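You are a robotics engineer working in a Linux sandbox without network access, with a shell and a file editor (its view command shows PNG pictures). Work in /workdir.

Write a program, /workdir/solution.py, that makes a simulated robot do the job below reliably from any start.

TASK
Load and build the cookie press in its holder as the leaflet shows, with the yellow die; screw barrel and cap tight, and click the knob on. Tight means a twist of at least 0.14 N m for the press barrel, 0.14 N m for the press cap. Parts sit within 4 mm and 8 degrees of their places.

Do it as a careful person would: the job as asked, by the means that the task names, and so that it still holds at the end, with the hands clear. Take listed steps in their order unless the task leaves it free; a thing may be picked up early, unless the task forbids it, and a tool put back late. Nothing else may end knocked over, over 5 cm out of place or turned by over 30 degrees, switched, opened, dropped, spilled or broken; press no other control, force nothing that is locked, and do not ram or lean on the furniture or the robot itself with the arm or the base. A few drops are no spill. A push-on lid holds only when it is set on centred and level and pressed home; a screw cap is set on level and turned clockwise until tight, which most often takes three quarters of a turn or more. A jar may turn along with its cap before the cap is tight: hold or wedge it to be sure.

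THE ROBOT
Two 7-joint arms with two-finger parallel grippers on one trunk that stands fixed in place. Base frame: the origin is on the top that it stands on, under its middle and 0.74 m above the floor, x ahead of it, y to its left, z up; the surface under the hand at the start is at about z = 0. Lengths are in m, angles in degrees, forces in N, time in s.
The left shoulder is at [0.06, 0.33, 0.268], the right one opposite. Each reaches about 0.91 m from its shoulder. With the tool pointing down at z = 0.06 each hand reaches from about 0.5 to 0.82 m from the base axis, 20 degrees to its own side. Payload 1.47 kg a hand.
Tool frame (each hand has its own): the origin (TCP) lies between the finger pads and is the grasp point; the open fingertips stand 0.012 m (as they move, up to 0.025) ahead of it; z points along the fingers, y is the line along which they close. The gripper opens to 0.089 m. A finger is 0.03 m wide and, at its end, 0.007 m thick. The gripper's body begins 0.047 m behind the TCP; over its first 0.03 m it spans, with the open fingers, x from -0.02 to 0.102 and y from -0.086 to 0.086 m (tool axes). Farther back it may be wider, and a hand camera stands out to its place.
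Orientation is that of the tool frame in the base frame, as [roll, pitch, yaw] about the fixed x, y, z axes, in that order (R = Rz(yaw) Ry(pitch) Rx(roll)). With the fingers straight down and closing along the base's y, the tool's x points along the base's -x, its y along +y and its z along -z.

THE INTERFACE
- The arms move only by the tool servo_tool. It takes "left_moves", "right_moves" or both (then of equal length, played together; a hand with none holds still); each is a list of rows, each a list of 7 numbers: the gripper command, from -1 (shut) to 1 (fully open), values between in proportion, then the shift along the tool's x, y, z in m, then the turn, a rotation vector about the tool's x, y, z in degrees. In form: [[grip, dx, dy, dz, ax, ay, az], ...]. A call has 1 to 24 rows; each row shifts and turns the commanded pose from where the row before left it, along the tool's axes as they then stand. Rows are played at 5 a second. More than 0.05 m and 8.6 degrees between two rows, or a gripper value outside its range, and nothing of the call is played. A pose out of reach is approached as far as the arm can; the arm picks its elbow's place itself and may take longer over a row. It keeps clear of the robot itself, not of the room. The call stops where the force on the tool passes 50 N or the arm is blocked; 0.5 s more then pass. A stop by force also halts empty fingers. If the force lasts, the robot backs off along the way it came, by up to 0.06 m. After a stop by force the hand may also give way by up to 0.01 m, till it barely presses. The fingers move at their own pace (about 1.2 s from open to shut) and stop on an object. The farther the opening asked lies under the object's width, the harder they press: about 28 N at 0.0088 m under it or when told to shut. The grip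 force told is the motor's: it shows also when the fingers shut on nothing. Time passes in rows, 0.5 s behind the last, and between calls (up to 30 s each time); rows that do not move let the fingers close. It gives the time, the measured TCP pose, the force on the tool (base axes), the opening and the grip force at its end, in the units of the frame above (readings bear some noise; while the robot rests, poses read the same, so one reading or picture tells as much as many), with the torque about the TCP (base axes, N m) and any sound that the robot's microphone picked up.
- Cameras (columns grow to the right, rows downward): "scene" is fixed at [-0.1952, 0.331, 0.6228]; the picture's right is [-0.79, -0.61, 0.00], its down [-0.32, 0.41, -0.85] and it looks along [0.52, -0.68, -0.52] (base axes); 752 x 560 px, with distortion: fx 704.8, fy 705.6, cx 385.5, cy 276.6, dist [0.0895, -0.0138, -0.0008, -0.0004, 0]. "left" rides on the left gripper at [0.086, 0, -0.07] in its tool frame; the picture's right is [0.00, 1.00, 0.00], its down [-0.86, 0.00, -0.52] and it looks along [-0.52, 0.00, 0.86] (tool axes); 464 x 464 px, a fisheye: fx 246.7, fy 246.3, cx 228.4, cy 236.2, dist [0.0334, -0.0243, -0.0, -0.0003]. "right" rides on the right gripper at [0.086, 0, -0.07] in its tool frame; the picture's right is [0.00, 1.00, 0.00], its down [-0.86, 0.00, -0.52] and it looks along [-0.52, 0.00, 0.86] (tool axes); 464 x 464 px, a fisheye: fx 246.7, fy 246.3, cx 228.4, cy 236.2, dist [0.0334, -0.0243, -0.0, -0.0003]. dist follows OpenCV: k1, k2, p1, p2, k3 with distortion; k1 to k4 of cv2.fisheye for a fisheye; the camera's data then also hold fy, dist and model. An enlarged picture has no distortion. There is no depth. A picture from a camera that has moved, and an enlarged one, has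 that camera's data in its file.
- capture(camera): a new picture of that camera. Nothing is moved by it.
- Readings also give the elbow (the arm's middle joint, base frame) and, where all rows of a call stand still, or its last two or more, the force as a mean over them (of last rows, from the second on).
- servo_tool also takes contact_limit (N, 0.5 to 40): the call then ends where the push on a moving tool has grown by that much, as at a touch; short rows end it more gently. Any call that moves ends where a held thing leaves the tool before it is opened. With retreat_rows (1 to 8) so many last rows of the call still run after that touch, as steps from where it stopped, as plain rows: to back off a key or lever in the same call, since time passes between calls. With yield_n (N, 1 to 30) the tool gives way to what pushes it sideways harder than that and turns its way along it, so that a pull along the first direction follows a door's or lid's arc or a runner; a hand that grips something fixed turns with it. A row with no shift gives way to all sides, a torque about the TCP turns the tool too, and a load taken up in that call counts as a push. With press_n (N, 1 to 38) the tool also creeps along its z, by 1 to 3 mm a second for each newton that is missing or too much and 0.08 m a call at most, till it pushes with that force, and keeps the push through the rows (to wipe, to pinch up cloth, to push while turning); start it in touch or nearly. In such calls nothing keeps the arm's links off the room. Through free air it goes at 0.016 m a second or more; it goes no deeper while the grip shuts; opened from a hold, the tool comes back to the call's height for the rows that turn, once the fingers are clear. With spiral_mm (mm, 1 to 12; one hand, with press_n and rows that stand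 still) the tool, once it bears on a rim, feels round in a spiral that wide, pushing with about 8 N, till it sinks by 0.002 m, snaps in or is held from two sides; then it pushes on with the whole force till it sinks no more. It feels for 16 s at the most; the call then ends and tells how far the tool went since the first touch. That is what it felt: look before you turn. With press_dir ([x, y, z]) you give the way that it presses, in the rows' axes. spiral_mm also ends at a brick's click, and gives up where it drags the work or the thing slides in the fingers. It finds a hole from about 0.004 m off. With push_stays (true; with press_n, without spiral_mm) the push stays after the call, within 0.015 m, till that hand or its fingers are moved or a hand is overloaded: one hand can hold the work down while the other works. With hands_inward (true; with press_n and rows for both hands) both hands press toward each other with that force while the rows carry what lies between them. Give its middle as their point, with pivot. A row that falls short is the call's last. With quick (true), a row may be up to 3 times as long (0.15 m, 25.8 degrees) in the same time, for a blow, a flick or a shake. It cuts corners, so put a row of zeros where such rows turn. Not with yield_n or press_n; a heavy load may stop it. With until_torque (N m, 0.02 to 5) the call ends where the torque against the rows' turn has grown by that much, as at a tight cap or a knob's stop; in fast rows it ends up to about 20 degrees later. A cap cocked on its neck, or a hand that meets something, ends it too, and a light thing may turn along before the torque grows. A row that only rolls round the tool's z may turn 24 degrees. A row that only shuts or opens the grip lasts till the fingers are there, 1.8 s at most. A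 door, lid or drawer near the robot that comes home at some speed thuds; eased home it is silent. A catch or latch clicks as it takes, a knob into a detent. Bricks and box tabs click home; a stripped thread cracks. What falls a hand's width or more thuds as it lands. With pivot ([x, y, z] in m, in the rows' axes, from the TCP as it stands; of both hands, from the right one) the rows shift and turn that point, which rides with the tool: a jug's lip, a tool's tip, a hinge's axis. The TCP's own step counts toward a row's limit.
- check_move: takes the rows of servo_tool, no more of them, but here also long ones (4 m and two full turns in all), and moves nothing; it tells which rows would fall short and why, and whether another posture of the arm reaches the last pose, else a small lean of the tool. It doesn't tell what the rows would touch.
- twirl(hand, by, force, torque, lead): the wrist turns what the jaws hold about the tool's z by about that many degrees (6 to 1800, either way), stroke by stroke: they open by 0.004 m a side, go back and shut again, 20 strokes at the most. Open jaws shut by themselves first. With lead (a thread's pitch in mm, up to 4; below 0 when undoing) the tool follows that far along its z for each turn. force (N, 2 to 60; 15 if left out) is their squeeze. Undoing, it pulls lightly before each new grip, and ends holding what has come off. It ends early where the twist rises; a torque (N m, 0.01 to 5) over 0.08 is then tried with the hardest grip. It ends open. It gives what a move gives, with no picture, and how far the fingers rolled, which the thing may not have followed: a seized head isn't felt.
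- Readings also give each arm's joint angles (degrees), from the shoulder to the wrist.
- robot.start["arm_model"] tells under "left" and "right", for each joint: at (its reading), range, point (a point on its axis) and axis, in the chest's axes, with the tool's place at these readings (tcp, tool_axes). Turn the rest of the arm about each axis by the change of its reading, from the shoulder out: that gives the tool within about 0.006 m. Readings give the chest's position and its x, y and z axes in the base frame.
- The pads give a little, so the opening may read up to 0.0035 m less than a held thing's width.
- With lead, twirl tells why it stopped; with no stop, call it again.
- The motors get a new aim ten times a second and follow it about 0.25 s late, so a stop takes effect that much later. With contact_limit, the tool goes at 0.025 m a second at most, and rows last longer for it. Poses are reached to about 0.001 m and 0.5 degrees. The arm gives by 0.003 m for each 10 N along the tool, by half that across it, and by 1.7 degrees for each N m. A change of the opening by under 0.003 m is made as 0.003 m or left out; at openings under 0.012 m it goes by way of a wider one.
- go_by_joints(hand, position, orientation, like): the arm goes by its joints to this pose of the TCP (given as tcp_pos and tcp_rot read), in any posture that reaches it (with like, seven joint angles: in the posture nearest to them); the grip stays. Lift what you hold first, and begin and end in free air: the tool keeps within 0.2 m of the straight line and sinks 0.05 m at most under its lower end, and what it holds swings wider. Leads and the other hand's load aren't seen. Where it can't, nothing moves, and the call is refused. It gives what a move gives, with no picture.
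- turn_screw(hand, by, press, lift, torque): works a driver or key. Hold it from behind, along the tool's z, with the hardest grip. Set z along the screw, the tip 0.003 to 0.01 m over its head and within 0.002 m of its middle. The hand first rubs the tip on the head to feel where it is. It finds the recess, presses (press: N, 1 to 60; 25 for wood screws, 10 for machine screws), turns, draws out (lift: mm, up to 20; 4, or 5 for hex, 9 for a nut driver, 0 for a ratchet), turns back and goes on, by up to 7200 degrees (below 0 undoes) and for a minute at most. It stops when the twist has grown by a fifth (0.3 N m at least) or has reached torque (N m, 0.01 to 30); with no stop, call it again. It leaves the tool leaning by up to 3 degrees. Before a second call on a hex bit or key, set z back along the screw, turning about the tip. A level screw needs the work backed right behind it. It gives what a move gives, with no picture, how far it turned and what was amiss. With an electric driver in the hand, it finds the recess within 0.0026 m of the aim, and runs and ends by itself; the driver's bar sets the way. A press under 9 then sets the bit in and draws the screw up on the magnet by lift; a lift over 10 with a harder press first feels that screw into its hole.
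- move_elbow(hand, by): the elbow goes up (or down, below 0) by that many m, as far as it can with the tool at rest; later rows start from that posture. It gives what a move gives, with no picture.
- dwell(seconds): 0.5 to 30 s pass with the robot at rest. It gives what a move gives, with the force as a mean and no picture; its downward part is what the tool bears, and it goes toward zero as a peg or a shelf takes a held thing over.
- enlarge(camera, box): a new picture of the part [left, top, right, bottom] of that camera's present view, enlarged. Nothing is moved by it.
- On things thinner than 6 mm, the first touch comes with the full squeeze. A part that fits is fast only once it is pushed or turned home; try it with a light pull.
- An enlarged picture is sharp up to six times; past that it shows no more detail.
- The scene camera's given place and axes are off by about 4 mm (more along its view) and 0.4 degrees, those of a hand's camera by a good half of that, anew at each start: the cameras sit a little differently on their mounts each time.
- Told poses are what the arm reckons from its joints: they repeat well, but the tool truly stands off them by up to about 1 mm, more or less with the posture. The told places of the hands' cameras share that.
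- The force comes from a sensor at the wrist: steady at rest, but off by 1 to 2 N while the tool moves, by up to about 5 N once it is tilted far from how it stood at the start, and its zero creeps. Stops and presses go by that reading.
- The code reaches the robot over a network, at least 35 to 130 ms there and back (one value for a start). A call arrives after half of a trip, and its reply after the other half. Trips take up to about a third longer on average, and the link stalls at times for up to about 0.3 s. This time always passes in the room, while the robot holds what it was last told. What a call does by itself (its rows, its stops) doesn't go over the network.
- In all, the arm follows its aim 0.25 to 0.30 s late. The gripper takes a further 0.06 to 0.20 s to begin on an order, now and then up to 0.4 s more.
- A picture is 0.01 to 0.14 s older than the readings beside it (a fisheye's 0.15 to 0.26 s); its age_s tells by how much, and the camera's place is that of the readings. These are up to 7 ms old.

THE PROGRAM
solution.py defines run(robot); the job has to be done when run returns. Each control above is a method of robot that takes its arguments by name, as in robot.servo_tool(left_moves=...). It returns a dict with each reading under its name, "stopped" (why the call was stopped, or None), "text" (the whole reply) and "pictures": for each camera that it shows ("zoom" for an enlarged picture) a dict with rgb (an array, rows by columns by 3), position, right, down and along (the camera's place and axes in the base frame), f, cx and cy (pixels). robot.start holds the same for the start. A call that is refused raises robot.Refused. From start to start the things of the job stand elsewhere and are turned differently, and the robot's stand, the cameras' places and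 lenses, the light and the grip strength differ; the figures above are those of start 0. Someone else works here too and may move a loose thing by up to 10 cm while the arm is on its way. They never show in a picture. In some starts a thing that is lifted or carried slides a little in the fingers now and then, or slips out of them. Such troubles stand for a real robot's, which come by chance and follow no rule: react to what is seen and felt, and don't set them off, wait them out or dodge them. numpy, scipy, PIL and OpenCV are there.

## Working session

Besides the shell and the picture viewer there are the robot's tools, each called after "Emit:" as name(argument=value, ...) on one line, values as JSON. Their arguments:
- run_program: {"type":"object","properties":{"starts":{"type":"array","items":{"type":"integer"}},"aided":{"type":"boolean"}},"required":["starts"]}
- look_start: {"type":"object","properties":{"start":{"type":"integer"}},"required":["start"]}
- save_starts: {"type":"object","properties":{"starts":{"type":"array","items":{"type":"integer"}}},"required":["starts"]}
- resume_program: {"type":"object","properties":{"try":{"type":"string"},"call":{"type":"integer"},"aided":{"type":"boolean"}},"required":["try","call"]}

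Start 0 reads:
time_s: 0.0
left_tcp_pos: [0.3884, -0.0535, 0.2901]
left_tcp_rot: [-179.9, 0.1, 180.0]
left_wrist_force: [0.0, 0.0, 0.0]
left_torque: [0.0, 0.0, 0.0]
left_width: 0.0889
left_finger_force: 0.1
left_joint angles: [44.8, 5.0, 4.8, 100.8, -0.4, 74.1, -130.3]
left_elbow: [0.1121, 0.272, 0.5551]
right_tcp_pos: [0.34, -0.4363, 0.3318]
right_tcp_rot: [-179.9, 0.1, -180.0]
right_wrist_force: [0.0, 0.0, 0.0]
right_torque: [0.0, 0.0, 0.0]
right_width: 0.0889
right_finger_force: 0.0
right_joint angles: [-63.3, -42.1, 28.7, 130.4, 18.8, 88.0, 138.2]
right_elbow: [0.0101, -0.174, 0.5161]
chest position: [-0.0001, 0.0001, 0.268]
chest axes: [[1.0, 0.0, 0.0], [0.0, 1.0, 0.0], [0.0, 0.0, 1.0]]
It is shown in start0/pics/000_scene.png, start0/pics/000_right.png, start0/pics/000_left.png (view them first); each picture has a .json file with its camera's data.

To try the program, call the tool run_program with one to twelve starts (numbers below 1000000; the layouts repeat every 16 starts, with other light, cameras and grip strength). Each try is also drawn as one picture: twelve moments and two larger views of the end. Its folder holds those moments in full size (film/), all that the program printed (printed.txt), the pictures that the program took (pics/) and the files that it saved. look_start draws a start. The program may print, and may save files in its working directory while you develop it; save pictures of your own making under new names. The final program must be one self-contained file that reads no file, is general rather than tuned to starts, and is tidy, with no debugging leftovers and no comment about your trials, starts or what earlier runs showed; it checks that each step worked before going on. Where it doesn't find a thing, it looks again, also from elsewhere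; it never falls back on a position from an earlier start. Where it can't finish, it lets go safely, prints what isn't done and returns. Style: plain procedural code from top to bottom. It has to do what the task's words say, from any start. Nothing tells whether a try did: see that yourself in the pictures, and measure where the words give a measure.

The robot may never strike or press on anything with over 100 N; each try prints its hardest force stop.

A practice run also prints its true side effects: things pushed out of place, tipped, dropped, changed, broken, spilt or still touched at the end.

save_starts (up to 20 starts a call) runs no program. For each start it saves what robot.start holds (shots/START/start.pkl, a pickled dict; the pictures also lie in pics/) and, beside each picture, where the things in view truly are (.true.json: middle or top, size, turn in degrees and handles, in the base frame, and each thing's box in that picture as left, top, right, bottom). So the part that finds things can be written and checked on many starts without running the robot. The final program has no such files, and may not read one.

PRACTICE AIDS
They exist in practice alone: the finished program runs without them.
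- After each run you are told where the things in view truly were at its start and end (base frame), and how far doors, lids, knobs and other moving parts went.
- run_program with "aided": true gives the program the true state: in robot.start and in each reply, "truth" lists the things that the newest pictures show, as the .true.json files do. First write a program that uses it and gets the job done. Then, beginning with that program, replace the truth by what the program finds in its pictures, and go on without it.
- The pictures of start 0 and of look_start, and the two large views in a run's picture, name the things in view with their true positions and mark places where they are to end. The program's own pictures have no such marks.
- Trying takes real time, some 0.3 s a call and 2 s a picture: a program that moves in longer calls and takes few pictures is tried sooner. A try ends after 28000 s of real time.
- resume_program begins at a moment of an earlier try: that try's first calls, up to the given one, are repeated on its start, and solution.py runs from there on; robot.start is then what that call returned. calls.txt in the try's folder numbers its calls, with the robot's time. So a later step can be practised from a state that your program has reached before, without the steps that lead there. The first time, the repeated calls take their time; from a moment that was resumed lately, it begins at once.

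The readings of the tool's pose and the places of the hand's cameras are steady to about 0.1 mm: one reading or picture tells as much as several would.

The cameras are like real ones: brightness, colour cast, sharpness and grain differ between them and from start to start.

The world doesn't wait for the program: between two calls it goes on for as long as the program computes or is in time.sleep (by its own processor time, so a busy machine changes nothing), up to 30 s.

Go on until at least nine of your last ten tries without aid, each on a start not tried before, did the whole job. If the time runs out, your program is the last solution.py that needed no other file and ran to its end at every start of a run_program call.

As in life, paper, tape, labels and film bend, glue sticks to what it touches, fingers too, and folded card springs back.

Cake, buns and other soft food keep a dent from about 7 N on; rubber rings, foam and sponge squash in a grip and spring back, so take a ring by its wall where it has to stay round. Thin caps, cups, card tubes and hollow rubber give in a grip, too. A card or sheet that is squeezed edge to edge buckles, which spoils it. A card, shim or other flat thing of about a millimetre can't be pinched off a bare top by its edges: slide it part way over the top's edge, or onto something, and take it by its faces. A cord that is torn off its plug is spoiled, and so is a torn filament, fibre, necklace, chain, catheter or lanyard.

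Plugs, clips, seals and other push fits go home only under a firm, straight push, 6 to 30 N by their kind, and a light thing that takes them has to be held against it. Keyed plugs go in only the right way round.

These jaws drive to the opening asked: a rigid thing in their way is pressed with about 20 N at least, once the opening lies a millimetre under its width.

```bash
cd /workdir; ls -laR . | head -50; cat start0/pics/*.json; nproc; free -g; python3 -c "import numpy, scipy, cv2, PIL; print(numpy.__version__, scipy.__version__, cv2.__version__, PIL.__version__)"
```

```text
.:
total 16
drwxr-xr-x  4 agent agent 4096 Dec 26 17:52 .
drwxr-xr-x 22 root  root  4096 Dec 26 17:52 ..
drwxr-xr-x  2 agent agent 4096 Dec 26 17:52 pics
drwxr-xr-x  3 agent agent 4096 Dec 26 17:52 start0

./pics:
total 8
drwxr-xr-x 2 agent agent 4096 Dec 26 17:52 .
drwxr-xr-x 4 agent agent 4096 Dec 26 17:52 ..

./start0:
total 12
drwxr-xr-x 3 agent agent 4096 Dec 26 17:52 .
drwxr-xr-x 4 agent agent 4096 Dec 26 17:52 ..
drwxr-xr-x 2 agent agent 4096 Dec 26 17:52 pics

./start0/pics:
total 1124
drwxr-xr-x 2 agent agent   4096 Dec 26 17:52 .
drwxr-xr-x 3 agent agent   4096 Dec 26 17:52 ..
-rw-r--r-- 1 agent agent    270 Jan  1  1970 000_left.json
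-rw-r--r-- 1 agent agent 300627 Jan  1  1970 000_left.png
-rw-r--r-- 1 agent agent    271 Jan  1  1970 000_right.json
-rw-r--r-- 1 agent agent 300777 Jan  1  1970 000_right.png
-rw-r--r-- 1 agent agent    276 Jan  1  1970 000_scene.json
-rw-r--r-- 1 agent agent 520592 Jan  1  1970 000_scene.png
{"position": [0.3029, -0.0531, 0.3619], "right": [0.0004, 1.0, -0.0026], "down": [0.8553, 0.001, 0.5181], "along": [0.5181, -0.0025, -0.8553], "f": 246.7, "cx": 228.4, "cy": 236.2, "fy": 246.3, "dist": [0.0334, -0.0243, -0.0, -0.0003], "model": "fisheye", "age_s": 0.21}{"position": [0.255, -0.4366, 0.4012], "right": [0.0002, 1.0, -0.0033], "down": [0.8551, 0.0015, 0.5184], "along": [0.5184, -0.0029, -0.8551], "f": 246.7, "cx": 228.4, "cy": 236.2, "fy": 246.3, "dist": [0.0334, -0.0243, -0.0, -0.0003], "model": "fisheye", "age_s": 0.182}{"position": [-0.1952, 0.331, 0.6228], "right": [-0.7925, -0.6099, 0.0], "down": [-0.3171, 0.4121, -0.8542], "along": [0.5209, -0.677, -0.52], "f": 704.8, "cx": 385.5, "cy": 276.6, "fy": 705.6, "dist": [0.0895, -0.0138, -0.0008, -0.0004, 0], "model": "radial", "age_s": 0.102}2
               total        used        free      shared  buff/cache   available
Mem:               3           0           3           0           0           3
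Swap:              0           0           0
2.3.5 1.16.1 4.12.0 12.3.0
```

View /workdir/start0/pics/000_scene.png

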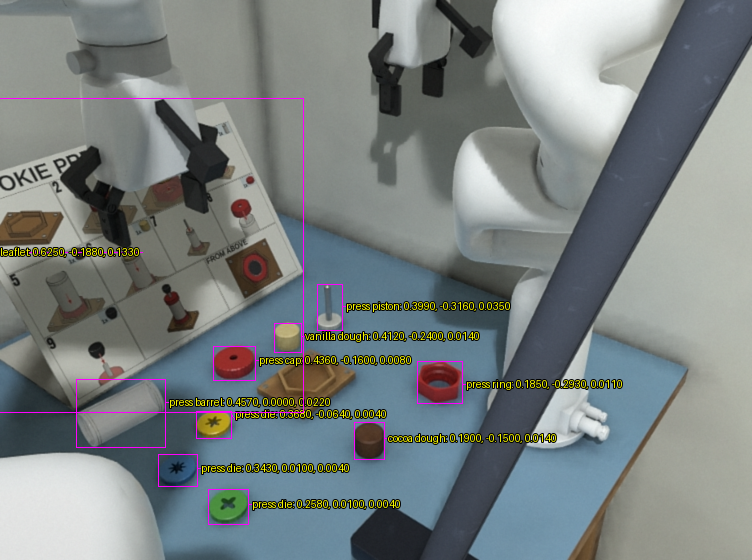

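View /workdir/start0/pics/000_left.png

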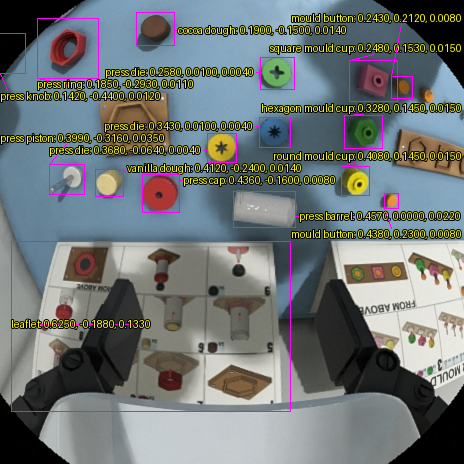

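View /workdir/start0/pics/000_right.png

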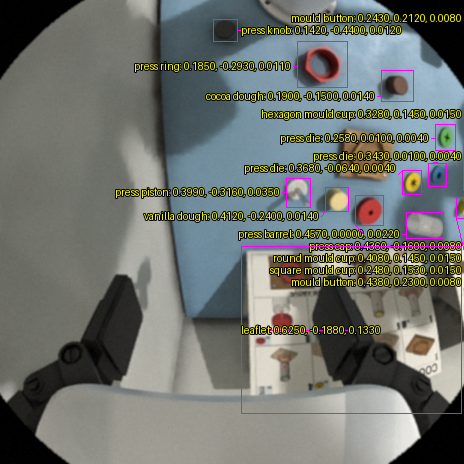

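Emit:
save_starts(starts=[0,1,2,3,4,5,6,7,8,9,10,11,12,13,14,15])

```text
shots/0: start.pkl, pics/000_scene.true.json, pics/000_right.true.json, pics/000_left.true.json
shots/1: start.pkl, pics/000_scene.true.json, pics/000_right.true.json, pics/000_left.true.json
shots/2: start.pkl, pics/000_scene.true.json, pics/000_right.true.json, pics/000_left.true.json
shots/3: start.pkl, pics/000_scene.true.json, pics/000_right.true.json, pics/000_left.true.json
shots/4: start.pkl, pics/000_scene.true.json, pics/000_right.true.json, pics/000_left.true.json
shots/5: start.pkl, pics/000_scene.true.json, pics/000_right.true.json, pics/000_left.true.json
shots/6: start.pkl, pics/000_scene.true.json, pics/000_right.true.json, pics/000_left.true.json
shots/7: start.pkl, pics/000_scene.true.json, pics/000_right.true.json, pics/000_left.true.json
shots/8: start.pkl, pics/000_scene.true.json, pics/000_right.true.json, pics/000_left.true.json
shots/9: start.pkl, pics/000_scene.true.json, pics/000_right.true.json, pics/000_left.true.json
shots/10: start.pkl, pics/000_scene.true.json, pics/000_right.true.json, pics/000_left.true.json
shots/11: start.pkl, pics/000_scene.true.json, pics/000_right.true.json, pics/000_left.true.json
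shots/12: start.pkl, pics/000_scene.true.json, pics/000_right.true.json, pics/000_left.true.json
shots/13: start.pkl, pics/000_scene.true.json, pics/000_right.true.json, pics/000_left.true.json
shots/14: start.pkl, pics/000_scene.true.json, pics/000_right.true.json, pics/000_left.true.json
shots/15: start.pkl, pics/000_scene.true.json, pics/000_right.true.json, pics/000_left.true.json
```

```bash
cd /workdir; ls shots/0/pics; for f in shots/0/pics/*.true.json; do echo $f; cat $f; echo; done; python3 -c "
import pickle
s=pickle.load(open('shots/0/start.pkl','rb'))
for k,v in s.items():
    if k!='pictures': print(k, v)
for k,v in s['pictures'].items():
    print(k,{a:(b if a!='rgb' else b.shape) for a,b in v.items()})
"
```

```text
000_left.json
000_left.png
000_left.true.json
000_right.json
000_right.png
000_right.true.json
000_scene.json
000_scene.png
000_scene.true.json
shots/0/pics/000_left.true.json
{"time_s": 0.0, "things": [{"name": "press ring", "centre": [0.185, -0.293, 0.011], "size": [0.062, 0.054, 0.022], "yaw": -126.0, "tilt": 0, "foot_top_z": [0.0, 0.022], "box": [37, 18, 98, 78]}, {"name": "press die", "centre": [0.368, -0.064, 0.004], "size": [0.04, 0.04, 0.008], "yaw": 123.0, "tilt": 0, "foot_top_z": [0.0, 0.008], "box": [207, 133, 236, 162]}, {"name": "cocoa dough", "centre": [0.19, -0.15, 0.014], "size": [0.035, 0.035, 0.028], "yaw": -85.0, "tilt": 0, "foot_top_z": [0.0, 0.028], "box": [136, 12, 174, 45]}, {"name": "vanilla dough", "centre": [0.412, -0.24, 0.014], "size": [0.035, 0.035, 0.028], "yaw": -43.0, "tilt": 0, "foot_top_z": [0.0, 0.028], "box": [95, 169, 123, 196]}, {"name": "press piston", "centre": [0.399, -0.316, 0.035], "size": [0.037, 0.037, 0.07], "yaw": -55.0, "tilt": 0, "foot_top_z": [0.0, 0.07], "box": [49, 164, 84, 194]}, {"name": "press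 barrel", "centre": [0.457, 0.0, 0.022], "size": [0.045, 0.045, 0.088], "yaw": 82.0, "tilt": 90, "foot_top_z": [0.0, 0.045], "box": [233, 191, 295, 227]}, {"name": "press cap", "centre": [0.436, -0.16, 0.008], "size": [0.054, 0.054, 0.016], "yaw": 4.0, "tilt": 0, "foot_top_z": [0.0, 0.016], "box": [142, 174, 179, 212]}, {"name": "press knob", "centre": [0.142, -0.44, 0.012], "size": [0.032, 0.032, 0.024], "yaw": -118.0, "tilt": 0, "foot_top_z": [0.0, 0.024], "box": [-11, 33, 25, 73]}, {"name": "press die", "centre": [0.343, 0.01, 0.004], "size": [0.04, 0.04, 0.008], "yaw": -90.0, "tilt": 0, "foot_top_z": [0.0, 0.008], "box": [259, 117, 290, 147]}, {"name": "press die", "centre": [0.258, 0.01, 0.004], "size": [0.04, 0.04, 0.008], "yaw": -90.0, "tilt": 0, "foot_top_z": [0.0, 0.008], "box": [260, 57, 294, 89]}, {"name": "leaflet", "centre": [0.625, -0.188, 0.133], "size": [0.42, 0.193, 0.265], "yaw": -90.0, "tilt": 0, "foot_top_z": [0.0, 0.265], "box": [11, 241, 290, 411]}, {"name": "round mould cup", "centre": [0.408, 0.145, 0.015], "size": [0.036, 0.036, 0.03], "yaw": -90.0, "tilt": 0, "foot_top_z": [0.0, 0.03], "box": [341, 166, 369, 195]}, {"name": "hexagon mould cup", "centre": [0.328, 0.145, 0.015], "size": [0.037, 0.043, 0.03], "yaw": -106.0, "tilt": 0, "foot_top_z": [0.0, 0.03], "box": [344, 115, 382, 148]}, {"name": "square mould cup", "centre": [0.248, 0.153, 0.015], "size": [0.037, 0.037, 0.03], "yaw": -98.0, "tilt": 0, "foot_top_z": [0.0, 0.03], "box": [349, 60, 397, 101]}, {"name": "mould button", "centre": [0.438, 0.23, 0.008], "size": [0.024, 0.024, 0.016], "yaw": -90.0, "tilt": 0, "foot_top_z": [0.0, 0.016], "box": [384, 193, 398, 208]}, {"name": "mould button", "centre": [0.243, 0.212, 0.008], "size": [0.024, 0.024, 0.016], "yaw": -90.0, "tilt": 0, "foot_top_z":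 [0.0, 0.016], "box": [391, 76, 412, 98]}]}
shots/0/pics/000_right.true.json
{"time_s": 0.0, "things": [{"name": "press ring", "centre": [0.185, -0.293, 0.011], "size": [0.062, 0.054, 0.022], "yaw": -126.0, "tilt": 0, "foot_top_z": [0.0, 0.022], "box": [297, 41, 347, 87]}, {"name": "press die", "centre": [0.368, -0.064, 0.004], "size": [0.04, 0.04, 0.008], "yaw": 123.0, "tilt": 0, "foot_top_z": [0.0, 0.008], "box": [402, 170, 421, 194]}, {"name": "cocoa dough", "centre": [0.19, -0.15, 0.014], "size": [0.035, 0.035, 0.028], "yaw": -85.0, "tilt": 0, "foot_top_z": [0.0, 0.028], "box": [381, 70, 413, 101]}, {"name": "vanilla dough", "centre": [0.412, -0.24, 0.014], "size": [0.035, 0.035, 0.028], "yaw": -43.0, "tilt": 0, "foot_top_z": [0.0, 0.028], "box": [325, 187, 348, 211]}, {"name": "press piston", "centre": [0.399, -0.316, 0.035], "size": [0.037, 0.037, 0.07], "yaw": -55.0, "tilt": 0, "foot_top_z": [0.0, 0.07], "box": [286, 178, 310, 207]}, {"name": "press barrel", "centre": [0.457, 0.0, 0.022], "size": [0.045, 0.045, 0.088], "yaw": 82.0, "tilt": 90, "foot_top_z": [0.0, 0.045], "box": [406, 212, 443, 238]}, {"name": "press cap", "centre": [0.436, -0.16, 0.008], "size": [0.054, 0.054, 0.016], "yaw": 4.0, "tilt": 0, "foot_top_z": [0.0, 0.016], "box": [355, 195, 383, 225]}, {"name": "press knob", "centre": [0.142, -0.44, 0.012], "size": [0.032, 0.032, 0.024], "yaw": -118.0, "tilt": 0, "foot_top_z": [0.0, 0.024], "box": [213, 19, 237, 41]}, {"name": "press die", "centre": [0.343, 0.01, 0.004], "size": [0.04, 0.04, 0.008], "yaw": -90.0, "tilt": 0, "foot_top_z": [0.0, 0.008], "box": [428, 163, 446, 186]}, {"name": "press die", "centre": [0.258, 0.01, 0.004], "size": [0.04, 0.04, 0.008], "yaw": -90.0, "tilt": 0, "foot_top_z": [0.0, 0.008], "box": [435, 124, 455, 150]}, {"name":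 "leaflet", "centre": [0.625, -0.188, 0.133], "size": [0.42, 0.193, 0.265], "yaw": -90.0, "tilt": 0, "foot_top_z": [0.0, 0.265], "box": [241, 246, 461, 413]}, {"name": "round mould cup", "centre": [0.408, 0.145, 0.015], "size": [0.036, 0.036, 0.03], "yaw": -90.0, "tilt": 0, "foot_top_z": [0.0, 0.03], "box": [456, 197, 472, 218]}, {"name": "hexagon mould cup", "centre": [0.328, 0.145, 0.015], "size": [0.037, 0.043, 0.03], "yaw": -106.0, "tilt": 0, "foot_top_z": [0.0, 0.03], "box": [463, 165, 482, 190]}, {"name": "square mould cup", "centre": [0.248, 0.153, 0.015], "size": [0.037, 0.037, 0.03], "yaw": -98.0, "tilt": 0, "foot_top_z": [0.0, 0.03], "box": [469, 131, 493, 161]}, {"name": "mould button", "centre": [0.438, 0.23, 0.008], "size": [0.024, 0.024, 0.016], "yaw": -90.0, "tilt": 0, "foot_top_z": [0.0, 0.016], "box": [471, 214, 479, 224]}, {"name": "mould button", "centre": [0.243, 0.212, 0.008], "size": [0.024, 0.024, 0.016], "yaw": -90.0, "tilt": 0, "foot_top_z": [0.0, 0.016], "box": [486, 142, 496, 157]}]}
shots/0/pics/000_scene.true.json
{"time_s": 0.0, "things": [{"name": "press ring", "centre": [0.185, -0.293, 0.011], "size": [0.062, 0.054, 0.022], "yaw": -126.0, "tilt": 0, "foot_top_z": [0.0, 0.022], "box": [417, 361, 462, 403]}, {"name": "press die", "centre": [0.368, -0.064, 0.004], "size": [0.04, 0.04, 0.008], "yaw": 123.0, "tilt": 0, "foot_top_z": [0.0, 0.008], "box": [196, 411, 231, 438]}, {"name": "cocoa dough", "centre": [0.19, -0.15, 0.014], "size": [0.035, 0.035, 0.028], "yaw": -85.0, "tilt": 0, "foot_top_z": [0.0, 0.028], "box": [354, 422, 384, 459]}, {"name": "vanilla dough", "centre": [0.412, -0.24, 0.014], "size": [0.035, 0.035, 0.028], "yaw": -43.0, "tilt": 0, "foot_top_z": [0.0, 0.028], "box": [274, 323, 301, 352]}, {"name": "press piston", "centre":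 [0.399, -0.316, 0.035], "size": [0.037, 0.037, 0.07], "yaw": -55.0, "tilt": 0, "foot_top_z": [0.0, 0.07], "box": [317, 284, 342, 330]}, {"name": "press barrel", "centre": [0.457, 0.0, 0.022], "size": [0.045, 0.045, 0.088], "yaw": 82.0, "tilt": 90, "foot_top_z": [0.0, 0.045], "box": [76, 379, 165, 447]}, {"name": "press cap", "centre": [0.436, -0.16, 0.008], "size": [0.054, 0.054, 0.016], "yaw": 4.0, "tilt": 0, "foot_top_z": [0.0, 0.016], "box": [213, 346, 255, 380]}, {"name": "press knob", "centre": [0.142, -0.44, 0.012], "size": [0.032, 0.032, 0.024], "yaw": -118.0, "tilt": 0, "foot_top_z": [0.0, 0.024]}, {"name": "press die", "centre": [0.343, 0.01, 0.004], "size": [0.04, 0.04, 0.008], "yaw": -90.0, "tilt": 0, "foot_top_z": [0.0, 0.008], "box": [158, 454, 197, 486]}, {"name": "press die", "centre": [0.258, 0.01, 0.004], "size": [0.04, 0.04, 0.008], "yaw": -90.0, "tilt": 0, "foot_top_z": [0.0, 0.008], "box": [208, 489, 248, 524]}, {"name": "leaflet", "centre": [0.625, -0.188, 0.133], "size": [0.42, 0.193, 0.265], "yaw": -90.0, "tilt": 0, "foot_top_z": [0.0, 0.265], "box": [-3, 98, 303, 412]}, {"name": "round mould cup", "centre": [0.408, 0.145, 0.015], "size": [0.036, 0.036, 0.03], "yaw": -90.0, "tilt": 0, "foot_top_z": [0.0, 0.03]}, {"name": "hexagon mould cup", "centre": [0.328, 0.145, 0.015], "size": [0.037, 0.043, 0.03], "yaw": -106.0, "tilt": 0, "foot_top_z": [0.0, 0.03]}, {"name": "square mould cup", "centre": [0.248, 0.153, 0.015], "size": [0.037, 0.037, 0.03], "yaw": -98.0, "tilt": 0, "foot_top_z": [0.0, 0.03]}, {"name": "mould button", "centre": [0.438, 0.23, 0.008], "size": [0.024, 0.024, 0.016], "yaw": -90.0, "tilt": 0, "foot_top_z": [0.0, 0.016]}, {"name": "mould button", "centre": [0.243, 0.212, 0.008], "size": [0.024, 0.024, 0.016], "yaw": -90.0, "tilt":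 0, "foot_top_z": [0.0, 0.016]}]}
stopped None
text time_s: 0.0
left_tcp_pos: [0.3884, -0.0535, 0.2901]
left_tcp_rot: [-179.9, 0.1, 180.0]
left_wrist_force: [0.0, 0.0, 0.0]
left_torque: [0.0, 0.0, 0.0]
left_width: 0.0889
left_finger_force: 0.1
left_joint angles: [44.8, 5.0, 4.8, 100.8, -0.4, 74.1, -130.3]
left_elbow: [0.1121, 0.272, 0.5551]
right_tcp_pos: [0.34, -0.4363, 0.3318]
right_tcp_rot: [-179.9, 0.1, -180.0]
right_wrist_force: [0.0, 0.0, 0.0]
right_torque: [0.0, 0.0, 0.0]
right_width: 0.0889
right_finger_force: 0.0
right_joint angles: [-63.3, -42.1, 28.7, 130.4, 18.8, 88.0, 138.2]
right_elbow: [0.0101, -0.174, 0.5161]
chest position: [-0.0001, 0.0001, 0.268]
chest axes: [[1.0, 0.0, 0.0], [0.0, 1.0, 0.0], [0.0, 0.0, 1.0]]
time_s 0.0
left_tcp_pos [0.3884, -0.0535, 0.2901]
left_tcp_rot [-179.9, 0.1, 180.0]
left_wrist_force [0.0, 0.0, 0.0]
left_torque [0.0, 0.0, 0.0]
left_width 0.0889
left_finger_force 0.1
left_joint angles [44.8, 5.0, 4.8, 100.8, -0.4, 74.1, -130.3]
left_elbow [0.1121, 0.272, 0.5551]
right_tcp_pos [0.34, -0.4363, 0.3318]
right_tcp_rot [-179.9, 0.1, -180.0]
right_wrist_force [0.0, 0.0, 0.0]
right_torque [0.0, 0.0, 0.0]
right_width 0.0889
right_finger_force 0.0
right_joint angles [-63.3, -42.1, 28.7, 130.4, 18.8, 88.0, 138.2]
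right_elbow [0.0101, -0.174, 0.5161]
chest position [-0.0001, 0.0001, 0.268]
chest axes [[1.0, 0.0, 0.0], [0.0, 1.0, 0.0], [0.0, 0.0, 1.0]]
arm_model {'left': {'at': [44.84, 4.98, 4.82, 100.83, -0.43, 74.11, -130.27], 'range': [[-175.0, 175.0], [-116.0, 118.0], [-175.0, 175.0], [-3.0, 181.0], [-175.0, 175.0], [-95.0, 178.0], [-175.0, 175.0]], 'point': [[0.06, 0.33, 0.0], [0.06, 0.33, 0.0], [0.078, 0.3121, 0.2919], [0.1119, 0.2722, 0.2874], [0.3389, 0.0049, 0.2688], [0.3389, 0.0049, 0.2688], [0.3881, -0.0532, 0.1719]], 'axis': [[0.0, 0.0, -1.0], [0.7051, 0.7091, 0.0], [-0.0615, 0.0612, -0.9962], [0.762, 0.6476, -0.0073], [-0.6216, 0.7345, 0.2721], [0.7633, 0.646, 0.0], [-0.0011, 0.0013, 1.0]], 'slides': [False, False, False, False, False, False, False], 'tcp': [0.3882, -0.0534, 0.0221], 'tool_axes': [[-1.0, 0.0005, -0.0011], [0.0005, 1.0, -0.0013], [0.0011, -0.0013, -1.0]]}, 'right': {'at': [-63.3, -42.11, 28.68, 130.39, 18.77, 88.0, 138.16], 'range': [[-175.0, 175.0], [-116.0, 118.0], [-175.0, 175.0], [-3.0, 181.0], [-175.0, 175.0], [-95.0, 178.0], [-175.0, 175.0]], 'point': [[0.06, -0.33, 0.0], [0.06, -0.33, 0.0], [-0.0283, -0.1545, 0.2174], [0.0096, -0.1737, 0.2483], [0.283, -0.385, 0.3104], [0.283, -0.385, 0.3104], [0.3398, -0.4359, 0.2136]], 'axis': [[0.0, 0.0, 1.0], [0.8933, 0.4494, 0.0], [-0.3014, 0.5991, 0.7418], [0.6238, 0.7123, -0.3218], [0.7446, -0.6668, -0.0326], [0.6671, 0.745, -0.0003], [0.0015, -0.0018, -1.0]], 'slides': [False, False, False, False, False, False, False], 'tcp': [0.34, -0.4362, 0.0638], 'tool_axes': [[-1.0, 0.0001, -0.0015], [0.0001, 1.0, -0.0018], [0.0015, -0.0018, -1.0]]}}
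scene {'position': array([-0.1952,  0.331 ,  0.6228]), 'right': array([-0.7925, -0.6099,  0.    ]), 'down': array([-0.3171,  0.4121, -0.8542]), 'along': array([ 0.5209, -0.677 , -0.52  ]), 'f': 704.8, 'cx': 385.5, 'cy': 276.6, 'fy': 705.6, 'dist': array([ 0.0895, -0.0138, -0.0008, -0.0004,  0.    ]), 'model': 'radial', 'age_s': 0.102, 'rgb': (560, 752, 3)}
right {'position': array([ 0.255 , -0.4366,  0.4012]), 'right': array([ 2.0e-04,  1.0e+00, -3.3e-03]), 'down': array([0.8551, 0.0015, 0.5184]), 'along': array([ 0.5184, -0.0029, -0.8551]), 'f': 246.7, 'cx': 228.4, 'cy': 236.2, 'fy': 246.3, 'dist': array([ 0.0334, -0.0243, -0.    , -0.0003]), 'model': 'fisheye', 'age_s': 0.182, 'rgb': (464, 464, 3)}
left {'position': array([ 0.3029, -0.0531,  0.3619]), 'right': array([ 4.0e-04,  1.0e+00, -2.6e-03]), 'down': array([0.8553, 0.001 , 0.5181]), 'along': array([ 0.5181, -0.0025, -0.8553]), 'f': 246.7, 'cx': 228.4, 'cy': 236.2, 'fy': 246.3, 'dist': array([ 0.0334, -0.0243, -0.    , -0.0003]), 'model': 'fisheye', 'age_s': 0.21, 'rgb': (464, 464, 3)}
```

```bash
cd /workdir; mkdir -p v; python3 -c "
import pickle, numpy as np, cv2, json
for cam,(nc,sc) in dict(scene=(3,0.85),left=(4,1),right=(4,1)).items():
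    ims=[]
    for i in range(16):
        s=pickle.load(open(f'shots/{i}/start.pkl','rb'))
        im=s['pictures'][cam]['rgb'][:,:,::-1].copy()
        im=cv2.resize(im,None,fx=sc,fy=sc,interpolation=cv2.INTER_AREA)
        cv2.putText(im,str(i),(5,25),0,0.9,(0,0,255),2)
        ims.append(im)
    if cam=='scene':
        ims+= [ims[0]*0]*2
        for k in range(2):
            cv2.imwrite(f'v/{cam}{k}.jpg',np.vstack([np.hstack(ims[k*9+r*3:k*9+r*3+3]) for r in range(3)]))
    else:
        cv2.imwrite(f'v/{cam}.jpg',np.vstack([np.hstack(ims[r*4:r*4+4]) for r in range(4)]))
for i in range(16):
    s=pickle.load(open(f'shots/{i}/start.pkl','rb'))
    print(i,s['left_tcp_pos'],s['left_tcp_rot'],s['right_tcp_pos'],s['right_tcp_rot'],s['pictures']['scene']['position'],s['pictures']['scene']['along'], s['chest position'])
    T={}
    for cam in ['scene','left','right']:
        for t in json.load(open(f'shots/{i}/pics/000_{cam}.true.json'))['things']:
            T[(t['name'],tuple(t['centre']))]=t
    for k,t in T.items():
        if 'press' in k[0] or 'dough' in k[0] or 'leaf' in k[0]: print('    ',t['name'],t['centre'],t['size'],t['yaw'],t['tilt'])
    print('    others', sorted(set(k[0] for k in T if not('press' in k[0] or 'dough' in k[0] or 'leaf' in k[0]))))
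" > v/list.txt; head -100 v/list.txt
```

```text
0 [0.3884, -0.0535, 0.2901] [-179.9, 0.1, 180.0] [0.34, -0.4363, 0.3318] [-179.9, 0.1, -180.0] [-0.1952  0.331   0.6228] [ 0.5209 -0.677  -0.52  ] [-0.0001, 0.0001, 0.268]
     press ring [0.185, -0.293, 0.011] [0.062, 0.054, 0.022] -126.0 0
     press die [0.368, -0.064, 0.004] [0.04, 0.04, 0.008] 123.0 0
     cocoa dough [0.19, -0.15, 0.014] [0.035, 0.035, 0.028] -85.0 0
     vanilla dough [0.412, -0.24, 0.014] [0.035, 0.035, 0.028] -43.0 0
     press piston [0.399, -0.316, 0.035] [0.037, 0.037, 0.07] -55.0 0
     press barrel [0.457, 0.0, 0.022] [0.045, 0.045, 0.088] 82.0 90
     press cap [0.436, -0.16, 0.008] [0.054, 0.054, 0.016] 4.0 0
     press knob [0.142, -0.44, 0.012] [0.032, 0.032, 0.024] -118.0 0
     press die [0.343, 0.01, 0.004] [0.04, 0.04, 0.008] -90.0 0
     press die [0.258, 0.01, 0.004] [0.04, 0.04, 0.008] -90.0 0
     leaflet [0.625, -0.188, 0.133] [0.42, 0.193, 0.265] -90.0 0
    others ['hexagon mould cup', 'mould button', 'round mould cup', 'square mould cup']
1 [0.3839, -0.0771, 0.3334] [180.0, 0.0, 180.0] [0.3707, -0.3845, 0.3413] [-180.0, 0.0, -180.0] [-0.1229  0.3471  0.6056] [ 0.5279 -0.6598 -0.5348] [-0.0, 0.0, 0.2681]
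     press ring [0.216, -0.12, 0.011] [0.062, 0.054, 0.022] -14.0 0
     press die [0.305, -0.337, 0.004] [0.04, 0.04, 0.008] -10.0 0
     cocoa dough [0.418, -0.476, 0.014] [0.035, 0.035, 0.028] 169.0 0
     vanilla dough [0.229, -0.229, 0.014] [0.035, 0.035, 0.028] 7.0 0
     press piston [0.298, -0.492, 0.035] [0.037, 0.037, 0.07] -47.0 0
     press barrel [0.464, -0.187, 0.022] [0.045, 0.045, 0.088] -6.0 90
     press cap [0.386, -0.36, 0.008] [0.054, 0.054, 0.016] 16.0 0
     press knob [0.392, -0.094, 0.012] [0.032, 0.032, 0.024] -23.0 0
     press die [0.343, 0.01, 0.004] [0.04, 0.04, 0.008] -90.0 0
     leaflet [0.622, -0.19, 0.133] [0.42, 0.193, 0.265] -90.0 0
     press die [0.258, 0.01, 0.004] [0.04, 0.04, 0.008] -90.0 0
    others ['hexagon mould cup', 'round mould cup', 'square mould cup']
2 [0.3905, -0.0296, 0.2889] [-180.0, 0.0, 180.0] [0.4392, -0.4668, 0.245] [180.0, 0.0, -180.0] [-0.2778  0.3632  1.0415] [ 0.4165 -0.571  -0.7075] [-0.0001, -0.0002, 0.2681]
     press ring [0.16, -0.442, 0.011] [0.062, 0.054, 0.022] -18.0 0
     press die [0.283, -0.394, 0.004] [0.04, 0.04, 0.008] 157.0 0
     cocoa dough [0.43, -0.28, 0.014] [0.035, 0.035, 0.028] -14.0 0
     vanilla dough [0.359, -0.458, 0.014] [0.035, 0.035, 0.028] 14.0 0
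     press piston [0.142, -0.259, 0.035] [0.037, 0.037, 0.07] 35.0 0
     press barrel [0.417, -0.182, 0.022] [0.045, 0.045, 0.088] 83.0 90
     press cap [0.389, -0.56, 0.008] [0.054, 0.054, 0.016] 155.0 0
     press knob [0.419, -0.378, 0.012] [0.032, 0.032, 0.024] 19.0 0
     leaflet [0.614, -0.295, 0.133] [0.42, 0.193, 0.265] -90.0 0
     press die [0.343, -0.09, 0.004] [0.04, 0.04, 0.008] -90.0 0
     press die [0.258, -0.09, 0.004] [0.04, 0.04, 0.008] -90.0 0
    others ['hexagon mould cup', 'mould button', 'round mould cup', 'square mould cup']
3 [0.4556, -0.0817, 0.25] [-180.0, 0.0, -180.0] [0.4226, -0.4443, 0.3086] [180.0, 0.0, 180.0] [-0.0886  0.1759  0.7643] [ 0.413  -0.592  -0.6921] [-0.0, 0.0001, 0.2681]
     press ring [0.361, -0.457, 0.011] [0.062, 0.054, 0.022] 60.0 0
     press die [0.42, -0.227, 0.004] [0.04, 0.04, 0.008] -25.0 0
     cocoa dough [0.196, -0.367, 0.014] [0.035, 0.035, 0.028] 43.0 0
     vanilla dough [0.466, -0.484, 0.014] [0.035, 0.035, 0.028] 154.0 0
     press piston [0.274, -0.413, 0.035] [0.037, 0.037, 0.07] 18.0 0
     press barrel [0.439, -0.35, 0.022] [0.045, 0.045, 0.088] -164.0 90
     press cap [0.315, -0.176, 0.008] [0.054, 0.054, 0.016] -61.0 0
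     press knob [0.134, -0.428, 0.012] [0.032, 0.032, 0.024] -107.0 0
     press die [0.343, -0.09, 0.004] [0.04, 0.04, 0.008] -90.0 0
     leaflet [0.622, -0.29, 0.133] [0.42, 0.193, 0.265] -90.0 0
     press die [0.258, -0.09, 0.004] [0.04, 0.04, 0.008] -90.0 0
    others ['hexagon mould cup', 'mould button', 'round mould cup', 'square mould cup']
4 [0.3873, -0.0574, 0.304] [-180.0, 0.0, -180.0] [0.2843, -0.3661, 0.3433] [-179.9, 0.1, -179.8] [-0.3164  0.2591  0.7695] [ 0.5713 -0.5283 -0.6281] [-0.0, -0.0, 0.2679]
     press ring [0.206, -0.125, 0.011] [0.062, 0.054, 0.022] -94.0 0
     press die [0.295, -0.284, 0.004] [0.04, 0.04, 0.008] 19.0 0
     cocoa dough [0.419, -0.391, 0.014] [0.035, 0.035, 0.028] 144.0 0
     vanilla dough [0.316, -0.374, 0.014] [0.035, 0.035, 0.028] -115.0 0
     press piston [0.418, -0.159, 0.035] [0.037, 0.037, 0.07] 175.0 0
     press barrel [0.424, 0.078, 0.022] [0.045, 0.045, 0.088] 172.0 90
     press cap [0.09, -0.22, 0.008] [0.054, 0.054, 0.016] 94.0 0
     press knob [0.319, -0.066, 0.012] [0.032, 0.032, 0.024] -6.0 0
     press die [0.343, 0.01, 0.004] [0.04, 0.04, 0.008] -90.0 0
     press die [0.258, 0.01, 0.004] [0.04, 0.04, 0.008] -90.0 0
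     leaflet [0.602, -0.214, 0.133] [0.42, 0.193, 0.265] -86.0 0
    others ['hexagon mould cup', 'mould button', 'round mould cup', 'square mould cup']
5 [0.4586, -0.0578, 0.2587] [180.0, 0.0, -180.0] [0.2524, -0.3883, 0.3281] [179.9, 0.0, -179.9] [-0.2446  0.2724  0.619 ] [ 0.6265 -0.5363 -0.5655] [-0.0001, -0.0, 0.2679]
     press ring [0.189, -0.07, 0.011] [0.062, 0.054, 0.022] -123.0 0
     press die [0.181, -0.31, 0.004] [0.04, 0.04, 0.008] 64.0 0
     cocoa dough [0.458, -0.259, 0.014] [0.035, 0.035, 0.028] 133.0 0
     vanilla dough [0.279, -0.399, 0.014] [0.035, 0.035, 0.028] -164.0 0
     press piston [0.453, -0.331, 0.035] [0.037, 0.037, 0.07] -34.0 0
     press barrel [0.301, -0.072, 0.022] [0.045, 0.045, 0.088] 72.0 90
     press cap [0.358, -0.43, 0.008] [0.054, 0.054, 0.016] -169.0 0
     press knob [0.441, -0.038, 0.012] [0.032, 0.032, 0.024] -160.0 0
     leaflet [0.603, -0.192, 0.133] [0.42, 0.193, 0.265] -90.0 0
     press die [0.343, 0.01, 0.004] [0.04, 0.04, 0.008] -90.0 0
     press die [0.258, 0.01, 0.004] [0.04, 0.04, 0.008] -90.0 0
    others ['hexagon mould cup', 'mould button', 'round mould cup', 'square mould cup']
6 [0.3912, 0.0303, 0.2834] [-179.9, 0.0, -179.9] [0.4483, -0.3897, 0.2808] [180.0, 0.0, 180.0] [0.0504 0.2848 0.8483] [ 0.1786 -0.5443 -0.8196] [0.0001, -0.0001, 0.268]
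     press ring [0.376, 0.08, 0.011] [0.062, 0.054, 0.022] -56.0 0
     press die [0.246, -0.017, 0.004] [0.04, 0.04, 0.008] 32.0 0
     cocoa dough [0.141, -0.128, 0.014] [0.035, 0.035, 0.028] 84.0 0
     vanilla dough [0.275, -0.44, 0.014] [0.035, 0.035, 0.028] -123.0 0
     press piston [0.356, -0.309, 0.035] [0.037, 0.037, 0.07] 135.0 0
     press barrel [0.393, -0.225, 0.022] [0.045, 0.045, 0.088] -149.0 90
     press cap [0.405, -0.127, 0.008] [0.054, 0.054, 0.016] 128.0 0
     press knob [0.337, -0.001, 0.012] [0.032, 0.032, 0.024] 51.0 0
     press die [0.293, 0.06, 0.004] [0.04, 0.04, 0.008] -90.0 0
     leaflet [0.572, -0.14, 0.133] [0.42, 0.193, 0.265] -90.0 0
     press die [0.208, 0.06, 0.004] [0.04, 0.04, 0.008] -90.0 0
    others ['hexagon mould cup', 'mould button', 'round mould cup', 'square mould cup']
7 [0.51, -0.0127, 0.2447] [180.0, 0.0, 180.0] [0.3617, -0.393, 0.3214] [180.0, 0.0, 180.0] [-0.0121  0.2732  0.8613] [ 0.2751 -0.5182 -0.8098] [-0.0001, -0.0002, 0.2679]
     press ring [0.113, -0.016, 0.011] [0.062, 0.054, 0.022] 45.0 0
     press die [0.111, -0.196, 0.004] [0.04, 0.04, 0.008] 34.0 0
     cocoa dough [0.473, -0.043, 0.014] [0.035, 0.035, 0.028] 165.0 0
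     vanilla dough [0.388, -0.301, 0.014] [0.035, 0.035, 0.028] 178.0 0
     press piston [0.362, -0.363, 0.035] [0.037, 0.037, 0.07] -39.0 0
     press barrel [0.246, -0.18, 0.022] [0.045, 0.045, 0.088] 63.0 90
     press cap [0.28, -0.353, 0.008] [0.054, 0.054, 0.016] -155.0 0
     press knob [0.208, -0.363, 0.012] [0.032, 0.032, 0.024] -77.0 0
```

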